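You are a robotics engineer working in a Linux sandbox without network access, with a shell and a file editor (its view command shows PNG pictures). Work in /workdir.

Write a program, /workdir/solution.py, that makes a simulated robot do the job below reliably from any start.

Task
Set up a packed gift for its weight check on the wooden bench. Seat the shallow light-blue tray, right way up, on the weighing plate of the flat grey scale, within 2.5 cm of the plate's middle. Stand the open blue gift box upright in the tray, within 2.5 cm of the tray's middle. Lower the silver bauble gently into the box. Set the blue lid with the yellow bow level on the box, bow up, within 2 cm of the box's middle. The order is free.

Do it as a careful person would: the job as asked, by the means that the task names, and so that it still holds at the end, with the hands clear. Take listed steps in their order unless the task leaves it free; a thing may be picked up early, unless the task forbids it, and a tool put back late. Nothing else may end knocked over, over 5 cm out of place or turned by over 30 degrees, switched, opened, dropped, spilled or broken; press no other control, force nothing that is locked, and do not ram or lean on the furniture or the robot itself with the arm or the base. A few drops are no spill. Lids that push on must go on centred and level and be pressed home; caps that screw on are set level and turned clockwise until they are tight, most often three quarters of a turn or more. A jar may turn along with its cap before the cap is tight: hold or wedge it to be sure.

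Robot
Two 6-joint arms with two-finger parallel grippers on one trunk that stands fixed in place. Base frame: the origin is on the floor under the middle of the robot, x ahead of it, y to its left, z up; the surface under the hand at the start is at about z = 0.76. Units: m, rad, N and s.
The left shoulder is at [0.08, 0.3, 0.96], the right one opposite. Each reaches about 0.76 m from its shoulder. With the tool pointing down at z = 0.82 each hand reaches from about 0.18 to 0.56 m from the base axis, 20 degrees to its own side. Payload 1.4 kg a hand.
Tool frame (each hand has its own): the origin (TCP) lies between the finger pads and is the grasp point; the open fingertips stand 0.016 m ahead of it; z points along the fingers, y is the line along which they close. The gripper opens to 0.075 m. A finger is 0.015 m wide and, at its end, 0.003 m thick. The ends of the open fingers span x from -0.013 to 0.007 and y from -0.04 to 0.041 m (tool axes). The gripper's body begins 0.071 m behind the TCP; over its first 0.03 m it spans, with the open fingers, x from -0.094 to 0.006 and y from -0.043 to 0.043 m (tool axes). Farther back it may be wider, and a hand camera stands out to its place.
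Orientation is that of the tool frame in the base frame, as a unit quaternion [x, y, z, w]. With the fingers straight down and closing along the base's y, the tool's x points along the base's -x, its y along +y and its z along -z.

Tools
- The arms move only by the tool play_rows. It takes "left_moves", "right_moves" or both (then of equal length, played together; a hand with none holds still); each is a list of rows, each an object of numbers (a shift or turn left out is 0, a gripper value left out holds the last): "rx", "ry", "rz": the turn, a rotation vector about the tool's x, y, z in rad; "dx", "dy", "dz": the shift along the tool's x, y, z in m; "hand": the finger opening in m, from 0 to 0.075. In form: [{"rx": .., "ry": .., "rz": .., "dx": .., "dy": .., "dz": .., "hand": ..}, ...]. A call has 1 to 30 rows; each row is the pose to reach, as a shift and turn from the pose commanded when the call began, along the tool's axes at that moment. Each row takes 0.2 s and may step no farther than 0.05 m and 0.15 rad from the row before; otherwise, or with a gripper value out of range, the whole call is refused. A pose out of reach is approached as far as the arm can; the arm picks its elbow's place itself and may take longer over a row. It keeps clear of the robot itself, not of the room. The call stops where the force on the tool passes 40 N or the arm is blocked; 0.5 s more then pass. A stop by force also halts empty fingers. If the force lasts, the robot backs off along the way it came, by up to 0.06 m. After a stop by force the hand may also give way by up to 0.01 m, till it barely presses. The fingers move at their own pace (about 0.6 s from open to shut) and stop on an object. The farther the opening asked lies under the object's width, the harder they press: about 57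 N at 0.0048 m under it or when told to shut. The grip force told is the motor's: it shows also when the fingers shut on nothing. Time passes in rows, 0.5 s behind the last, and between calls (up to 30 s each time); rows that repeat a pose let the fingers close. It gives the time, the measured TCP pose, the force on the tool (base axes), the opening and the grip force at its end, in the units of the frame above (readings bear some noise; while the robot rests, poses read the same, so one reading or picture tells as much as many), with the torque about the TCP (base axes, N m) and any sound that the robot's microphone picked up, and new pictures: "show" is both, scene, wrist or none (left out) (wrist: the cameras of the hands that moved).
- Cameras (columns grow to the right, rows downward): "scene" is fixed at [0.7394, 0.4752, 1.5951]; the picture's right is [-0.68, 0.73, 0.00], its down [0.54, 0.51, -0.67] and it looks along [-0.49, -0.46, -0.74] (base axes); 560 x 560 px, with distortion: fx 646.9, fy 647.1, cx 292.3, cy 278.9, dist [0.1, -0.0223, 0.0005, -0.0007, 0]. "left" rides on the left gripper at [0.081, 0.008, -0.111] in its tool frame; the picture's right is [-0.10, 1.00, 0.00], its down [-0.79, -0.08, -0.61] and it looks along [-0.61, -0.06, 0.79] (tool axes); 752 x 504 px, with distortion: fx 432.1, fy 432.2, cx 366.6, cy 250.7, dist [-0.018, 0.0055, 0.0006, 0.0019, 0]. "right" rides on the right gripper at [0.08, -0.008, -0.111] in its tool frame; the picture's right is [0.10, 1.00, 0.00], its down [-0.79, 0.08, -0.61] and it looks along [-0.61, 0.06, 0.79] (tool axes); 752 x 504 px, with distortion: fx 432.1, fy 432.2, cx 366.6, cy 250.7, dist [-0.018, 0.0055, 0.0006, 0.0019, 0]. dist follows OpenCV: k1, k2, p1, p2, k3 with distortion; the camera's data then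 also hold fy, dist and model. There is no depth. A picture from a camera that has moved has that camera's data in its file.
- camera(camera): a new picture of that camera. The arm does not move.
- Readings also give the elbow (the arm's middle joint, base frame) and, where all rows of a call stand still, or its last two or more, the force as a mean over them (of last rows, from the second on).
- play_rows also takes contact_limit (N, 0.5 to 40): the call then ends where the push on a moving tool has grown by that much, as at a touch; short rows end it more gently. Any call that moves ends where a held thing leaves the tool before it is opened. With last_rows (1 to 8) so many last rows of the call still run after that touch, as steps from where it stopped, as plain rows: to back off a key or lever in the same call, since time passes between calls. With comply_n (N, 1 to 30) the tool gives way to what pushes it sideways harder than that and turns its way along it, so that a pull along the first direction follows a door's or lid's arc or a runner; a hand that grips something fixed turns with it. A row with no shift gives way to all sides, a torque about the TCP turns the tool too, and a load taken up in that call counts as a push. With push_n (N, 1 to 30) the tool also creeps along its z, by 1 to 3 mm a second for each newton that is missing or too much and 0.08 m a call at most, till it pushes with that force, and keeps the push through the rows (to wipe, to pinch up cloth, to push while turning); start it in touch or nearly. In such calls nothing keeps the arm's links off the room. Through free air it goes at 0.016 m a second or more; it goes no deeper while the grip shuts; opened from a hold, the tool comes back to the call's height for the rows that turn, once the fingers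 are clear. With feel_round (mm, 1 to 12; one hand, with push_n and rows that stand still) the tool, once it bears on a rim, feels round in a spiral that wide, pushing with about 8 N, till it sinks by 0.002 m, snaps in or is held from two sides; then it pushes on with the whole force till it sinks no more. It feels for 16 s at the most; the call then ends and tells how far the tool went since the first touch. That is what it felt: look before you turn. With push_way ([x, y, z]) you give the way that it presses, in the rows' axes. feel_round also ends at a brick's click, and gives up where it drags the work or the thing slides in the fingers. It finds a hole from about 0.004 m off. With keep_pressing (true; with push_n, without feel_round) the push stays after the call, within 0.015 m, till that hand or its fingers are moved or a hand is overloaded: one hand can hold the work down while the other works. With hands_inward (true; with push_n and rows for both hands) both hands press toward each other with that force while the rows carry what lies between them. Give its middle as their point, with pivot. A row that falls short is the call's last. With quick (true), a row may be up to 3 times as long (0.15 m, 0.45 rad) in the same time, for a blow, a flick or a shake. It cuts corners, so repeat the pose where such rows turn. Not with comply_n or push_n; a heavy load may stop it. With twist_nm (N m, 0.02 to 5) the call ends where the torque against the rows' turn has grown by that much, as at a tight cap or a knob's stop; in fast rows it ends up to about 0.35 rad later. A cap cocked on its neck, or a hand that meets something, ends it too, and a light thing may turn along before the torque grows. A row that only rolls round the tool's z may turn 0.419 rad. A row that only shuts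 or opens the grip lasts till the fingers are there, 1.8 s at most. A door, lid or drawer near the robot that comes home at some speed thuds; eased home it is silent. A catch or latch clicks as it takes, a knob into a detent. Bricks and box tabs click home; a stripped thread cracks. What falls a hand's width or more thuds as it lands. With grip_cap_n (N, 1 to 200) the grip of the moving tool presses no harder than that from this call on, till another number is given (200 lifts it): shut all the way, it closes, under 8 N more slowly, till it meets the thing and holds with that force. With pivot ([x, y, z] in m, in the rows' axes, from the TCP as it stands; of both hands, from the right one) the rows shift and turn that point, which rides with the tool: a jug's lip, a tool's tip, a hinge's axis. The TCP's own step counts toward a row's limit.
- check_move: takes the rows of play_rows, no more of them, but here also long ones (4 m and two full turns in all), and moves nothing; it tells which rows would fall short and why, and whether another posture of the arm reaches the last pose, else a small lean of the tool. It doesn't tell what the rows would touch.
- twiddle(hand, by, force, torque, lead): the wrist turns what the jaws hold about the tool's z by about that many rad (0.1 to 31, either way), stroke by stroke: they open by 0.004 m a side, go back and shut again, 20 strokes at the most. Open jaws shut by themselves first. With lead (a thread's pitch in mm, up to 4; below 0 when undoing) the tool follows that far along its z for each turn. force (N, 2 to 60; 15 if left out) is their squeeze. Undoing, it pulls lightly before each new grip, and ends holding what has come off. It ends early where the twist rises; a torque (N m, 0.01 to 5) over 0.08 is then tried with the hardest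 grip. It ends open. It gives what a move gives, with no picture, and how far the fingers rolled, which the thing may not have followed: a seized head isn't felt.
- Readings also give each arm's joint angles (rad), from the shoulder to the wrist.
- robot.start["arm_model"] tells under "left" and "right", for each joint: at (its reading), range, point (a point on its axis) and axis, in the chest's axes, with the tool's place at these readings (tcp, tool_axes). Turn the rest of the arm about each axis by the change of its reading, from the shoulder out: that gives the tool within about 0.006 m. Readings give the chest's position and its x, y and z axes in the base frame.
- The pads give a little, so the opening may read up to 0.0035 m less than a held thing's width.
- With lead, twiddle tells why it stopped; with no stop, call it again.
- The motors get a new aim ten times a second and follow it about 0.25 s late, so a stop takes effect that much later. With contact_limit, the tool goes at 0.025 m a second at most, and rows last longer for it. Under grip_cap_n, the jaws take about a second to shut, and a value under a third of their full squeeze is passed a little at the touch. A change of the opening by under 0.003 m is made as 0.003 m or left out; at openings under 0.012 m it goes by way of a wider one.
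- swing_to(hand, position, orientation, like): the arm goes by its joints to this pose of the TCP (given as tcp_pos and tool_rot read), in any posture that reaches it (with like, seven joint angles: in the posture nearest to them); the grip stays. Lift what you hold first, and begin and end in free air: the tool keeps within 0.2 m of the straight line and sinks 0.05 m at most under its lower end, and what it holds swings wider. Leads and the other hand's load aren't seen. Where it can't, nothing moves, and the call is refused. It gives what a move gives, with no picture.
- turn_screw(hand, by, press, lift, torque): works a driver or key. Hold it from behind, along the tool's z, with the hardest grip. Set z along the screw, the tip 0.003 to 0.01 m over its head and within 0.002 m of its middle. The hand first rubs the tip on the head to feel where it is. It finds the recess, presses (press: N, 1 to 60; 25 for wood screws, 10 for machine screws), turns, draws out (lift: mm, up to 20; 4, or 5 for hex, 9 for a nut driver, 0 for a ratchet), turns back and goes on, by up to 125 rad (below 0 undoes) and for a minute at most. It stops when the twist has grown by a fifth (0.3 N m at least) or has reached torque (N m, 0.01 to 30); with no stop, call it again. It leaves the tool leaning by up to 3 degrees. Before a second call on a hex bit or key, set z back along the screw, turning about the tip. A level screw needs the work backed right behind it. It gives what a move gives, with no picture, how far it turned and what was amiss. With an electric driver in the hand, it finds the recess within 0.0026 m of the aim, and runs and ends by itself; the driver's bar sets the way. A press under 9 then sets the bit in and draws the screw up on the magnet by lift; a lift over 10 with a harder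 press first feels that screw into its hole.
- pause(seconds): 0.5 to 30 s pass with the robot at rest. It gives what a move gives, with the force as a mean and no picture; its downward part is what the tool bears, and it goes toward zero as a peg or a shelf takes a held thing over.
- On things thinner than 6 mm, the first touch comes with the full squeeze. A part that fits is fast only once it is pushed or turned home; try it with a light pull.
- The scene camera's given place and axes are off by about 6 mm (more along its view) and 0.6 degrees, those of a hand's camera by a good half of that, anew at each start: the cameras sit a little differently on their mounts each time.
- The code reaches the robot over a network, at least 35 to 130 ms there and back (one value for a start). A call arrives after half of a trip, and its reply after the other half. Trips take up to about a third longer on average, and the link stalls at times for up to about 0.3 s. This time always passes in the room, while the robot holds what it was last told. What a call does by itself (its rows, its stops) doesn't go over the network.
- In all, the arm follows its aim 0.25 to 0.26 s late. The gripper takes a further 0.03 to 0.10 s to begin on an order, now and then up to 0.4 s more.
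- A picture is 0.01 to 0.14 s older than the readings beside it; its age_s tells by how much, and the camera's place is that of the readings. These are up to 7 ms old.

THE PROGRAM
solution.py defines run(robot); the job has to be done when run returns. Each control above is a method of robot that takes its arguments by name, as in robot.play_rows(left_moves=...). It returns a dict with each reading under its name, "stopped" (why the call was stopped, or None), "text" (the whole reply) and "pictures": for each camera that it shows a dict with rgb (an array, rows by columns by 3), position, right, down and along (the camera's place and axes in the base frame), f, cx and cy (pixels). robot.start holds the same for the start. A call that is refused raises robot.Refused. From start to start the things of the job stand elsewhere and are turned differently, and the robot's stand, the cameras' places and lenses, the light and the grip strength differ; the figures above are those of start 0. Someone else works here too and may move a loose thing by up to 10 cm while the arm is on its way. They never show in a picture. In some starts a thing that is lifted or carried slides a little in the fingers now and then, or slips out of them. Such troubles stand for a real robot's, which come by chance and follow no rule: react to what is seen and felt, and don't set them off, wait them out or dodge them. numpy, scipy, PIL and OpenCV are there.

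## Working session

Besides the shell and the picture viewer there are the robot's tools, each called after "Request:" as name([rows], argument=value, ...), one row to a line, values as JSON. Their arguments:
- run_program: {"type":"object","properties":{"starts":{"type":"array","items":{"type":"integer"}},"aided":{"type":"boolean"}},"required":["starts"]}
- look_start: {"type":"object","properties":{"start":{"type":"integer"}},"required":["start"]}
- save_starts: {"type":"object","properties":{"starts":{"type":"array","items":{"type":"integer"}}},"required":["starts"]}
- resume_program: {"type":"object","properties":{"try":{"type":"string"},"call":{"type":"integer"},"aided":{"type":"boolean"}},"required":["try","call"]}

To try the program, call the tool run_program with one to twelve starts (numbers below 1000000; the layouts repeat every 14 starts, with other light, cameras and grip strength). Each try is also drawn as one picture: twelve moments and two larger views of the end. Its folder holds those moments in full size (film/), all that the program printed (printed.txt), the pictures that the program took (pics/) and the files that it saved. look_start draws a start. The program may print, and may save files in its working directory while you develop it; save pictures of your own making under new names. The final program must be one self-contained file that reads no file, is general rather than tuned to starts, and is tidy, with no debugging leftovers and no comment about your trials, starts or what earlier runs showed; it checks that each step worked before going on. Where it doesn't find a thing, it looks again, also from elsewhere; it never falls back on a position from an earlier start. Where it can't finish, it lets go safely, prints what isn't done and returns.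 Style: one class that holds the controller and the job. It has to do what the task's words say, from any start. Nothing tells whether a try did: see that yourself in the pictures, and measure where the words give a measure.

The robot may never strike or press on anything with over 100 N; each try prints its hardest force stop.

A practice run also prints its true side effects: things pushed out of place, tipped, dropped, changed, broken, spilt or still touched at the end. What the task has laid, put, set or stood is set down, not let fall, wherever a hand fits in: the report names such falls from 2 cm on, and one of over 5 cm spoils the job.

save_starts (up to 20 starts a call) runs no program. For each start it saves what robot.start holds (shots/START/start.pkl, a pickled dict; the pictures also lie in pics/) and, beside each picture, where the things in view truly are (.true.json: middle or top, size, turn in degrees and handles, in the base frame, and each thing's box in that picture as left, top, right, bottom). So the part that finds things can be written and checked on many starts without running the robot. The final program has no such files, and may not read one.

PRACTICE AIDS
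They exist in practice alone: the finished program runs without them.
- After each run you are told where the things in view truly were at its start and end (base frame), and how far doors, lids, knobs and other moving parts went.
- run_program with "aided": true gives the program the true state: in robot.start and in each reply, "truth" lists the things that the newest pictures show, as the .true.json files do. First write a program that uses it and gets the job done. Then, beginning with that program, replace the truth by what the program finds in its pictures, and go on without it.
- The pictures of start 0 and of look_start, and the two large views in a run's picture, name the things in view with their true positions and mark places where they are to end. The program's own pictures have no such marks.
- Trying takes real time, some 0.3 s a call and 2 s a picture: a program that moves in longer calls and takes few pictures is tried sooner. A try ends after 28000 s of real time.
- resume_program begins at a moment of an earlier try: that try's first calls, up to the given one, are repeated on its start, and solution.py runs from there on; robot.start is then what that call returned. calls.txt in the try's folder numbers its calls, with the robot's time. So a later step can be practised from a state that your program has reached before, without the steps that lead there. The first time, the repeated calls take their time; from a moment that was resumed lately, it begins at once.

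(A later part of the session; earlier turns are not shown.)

View /workdir/tmp/s143.png

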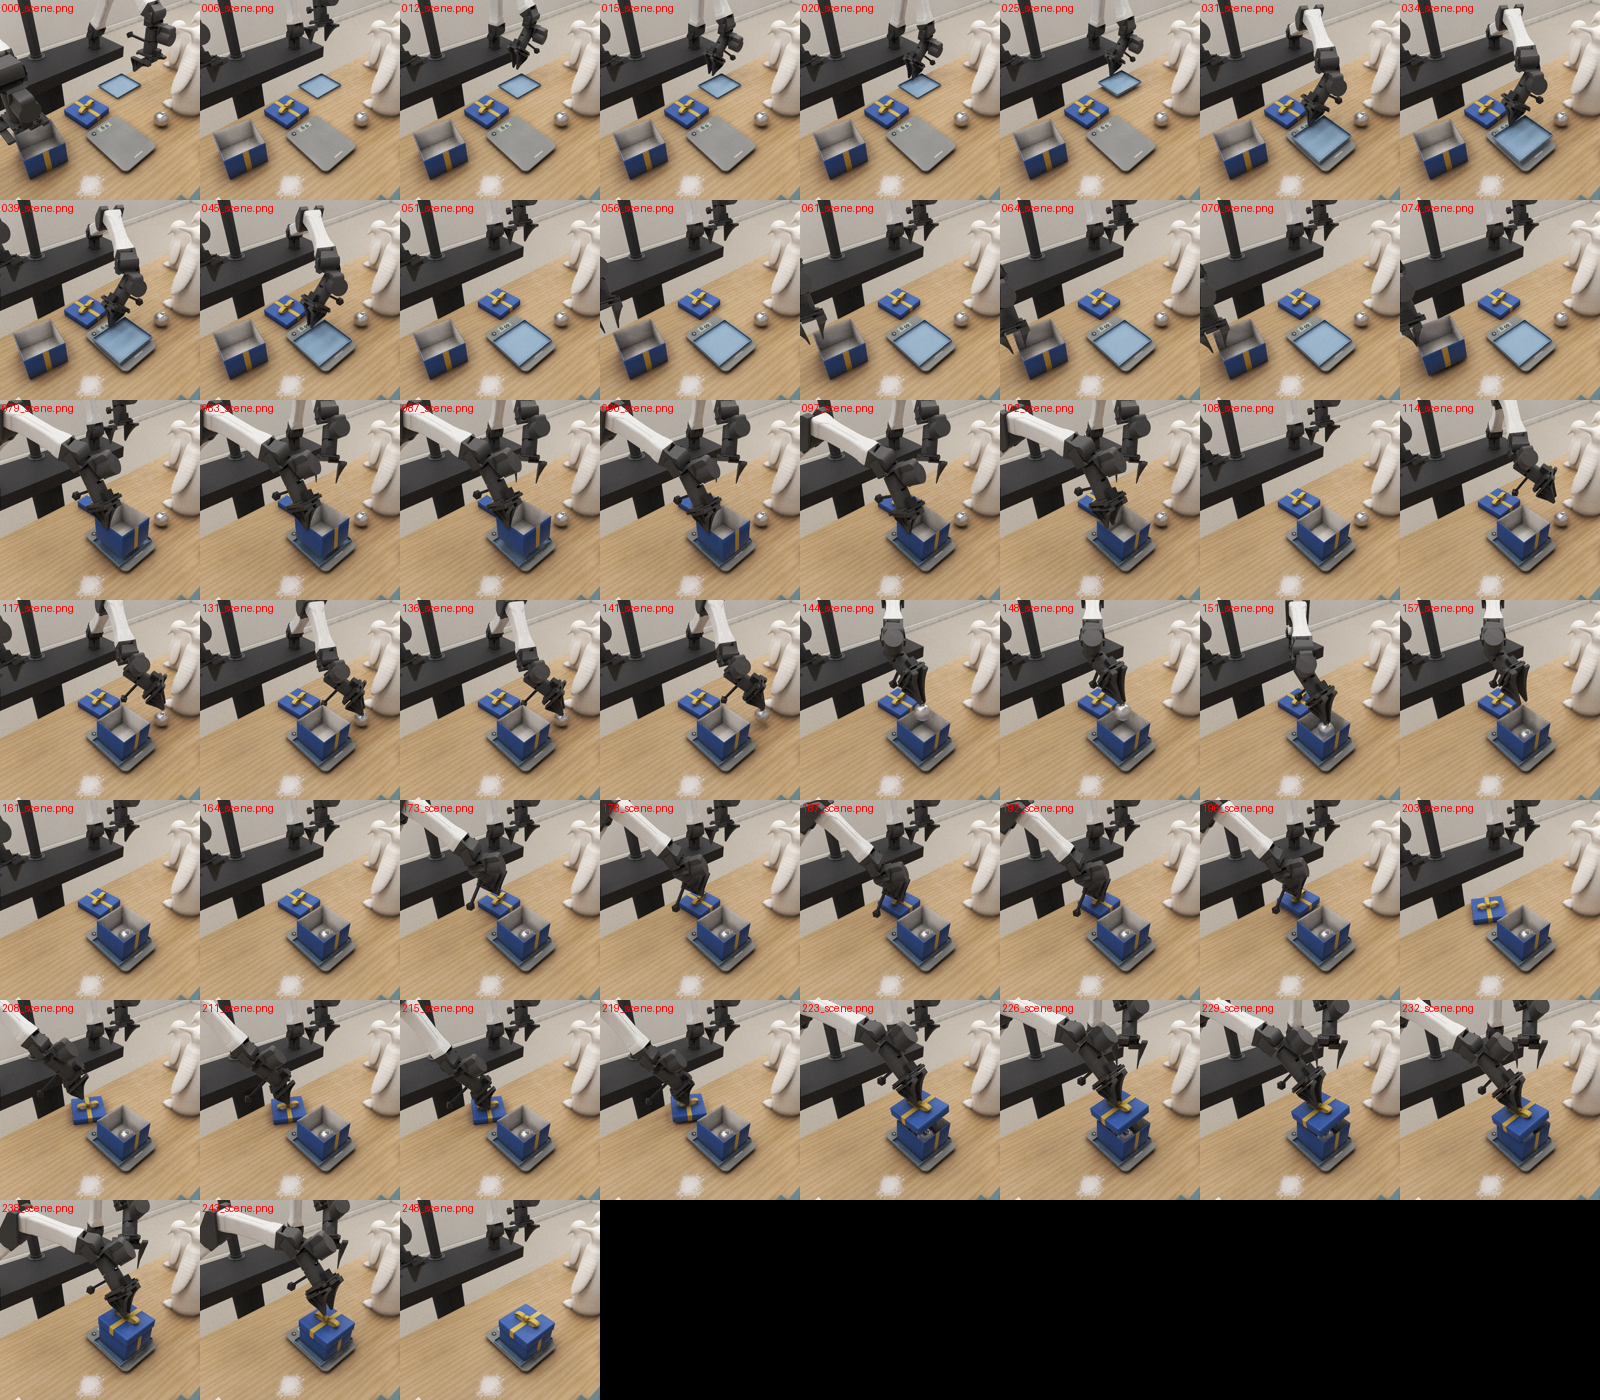

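View /workdir/tmp/s146.png

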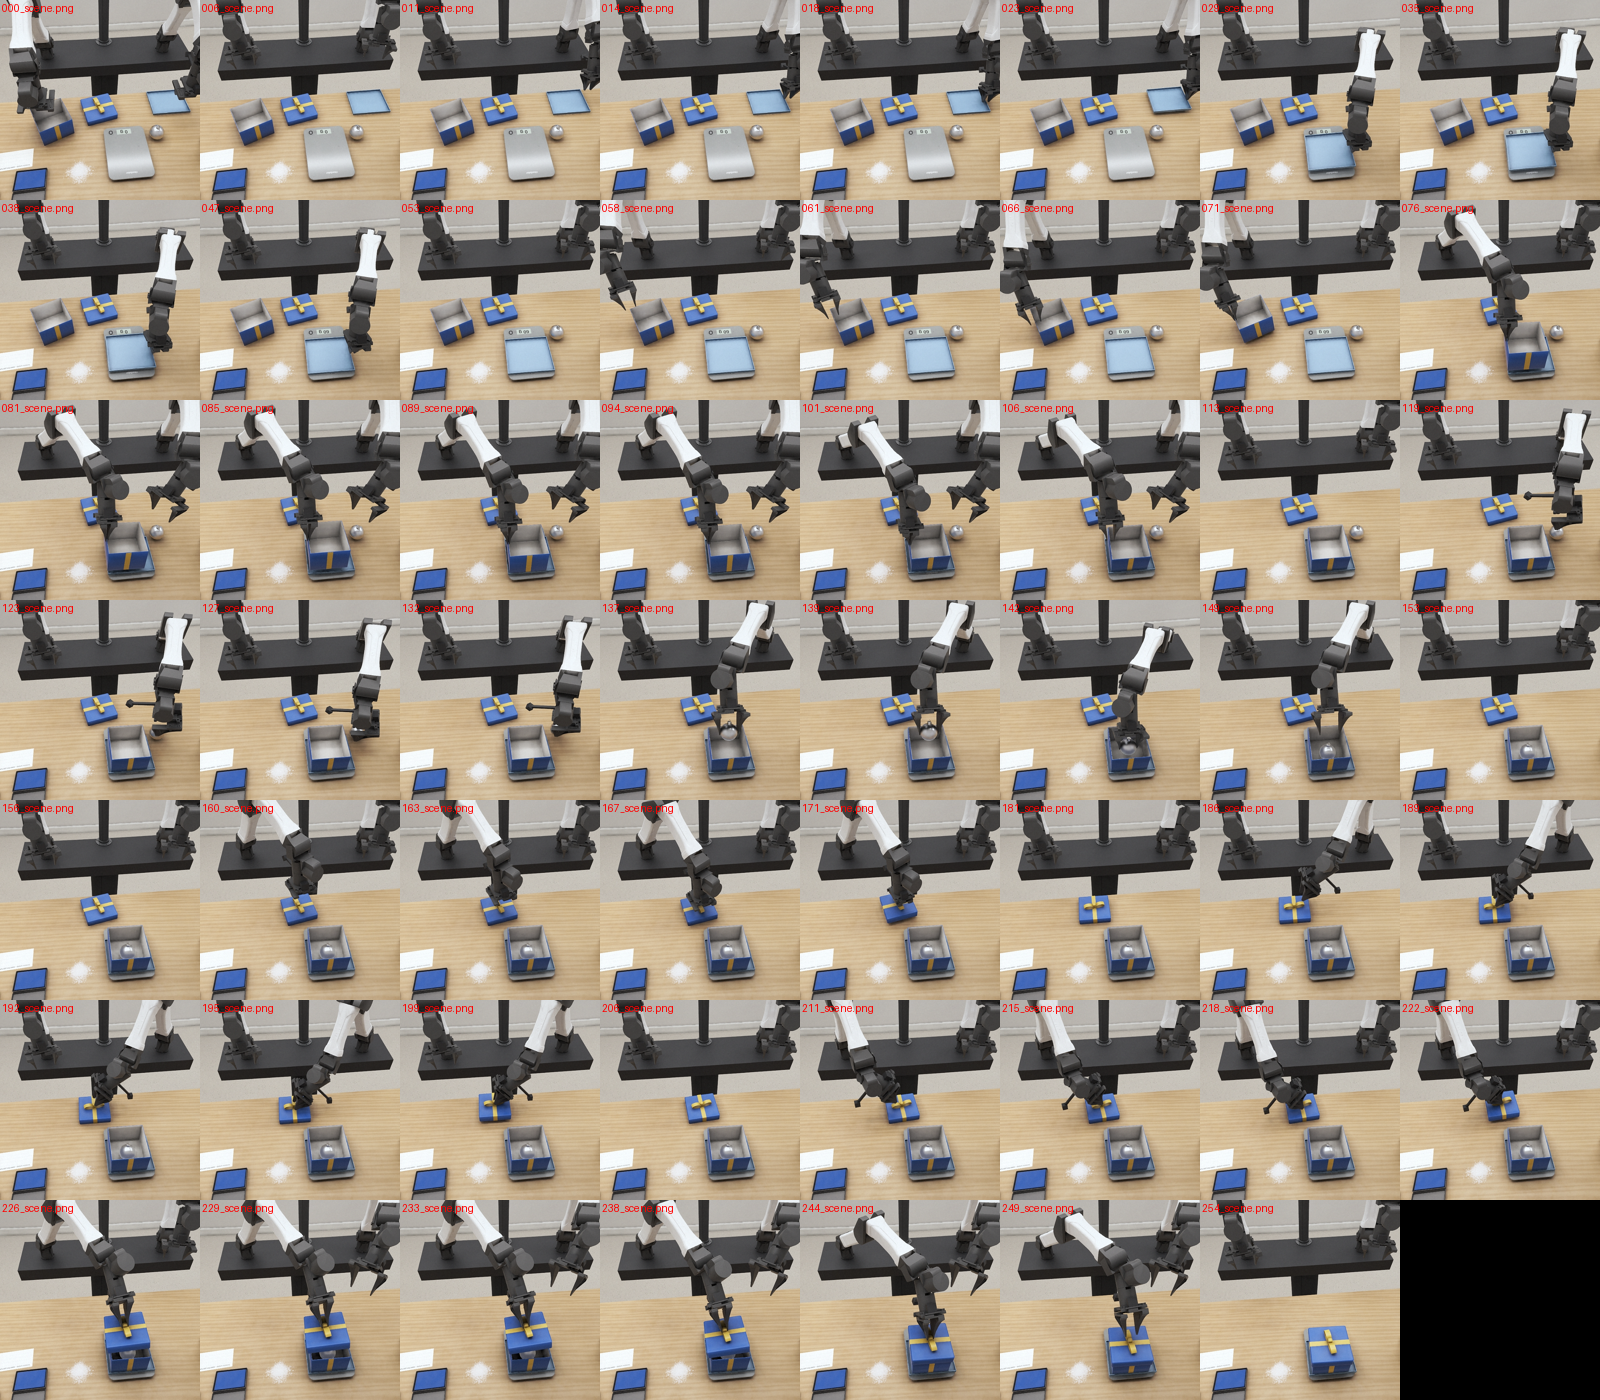

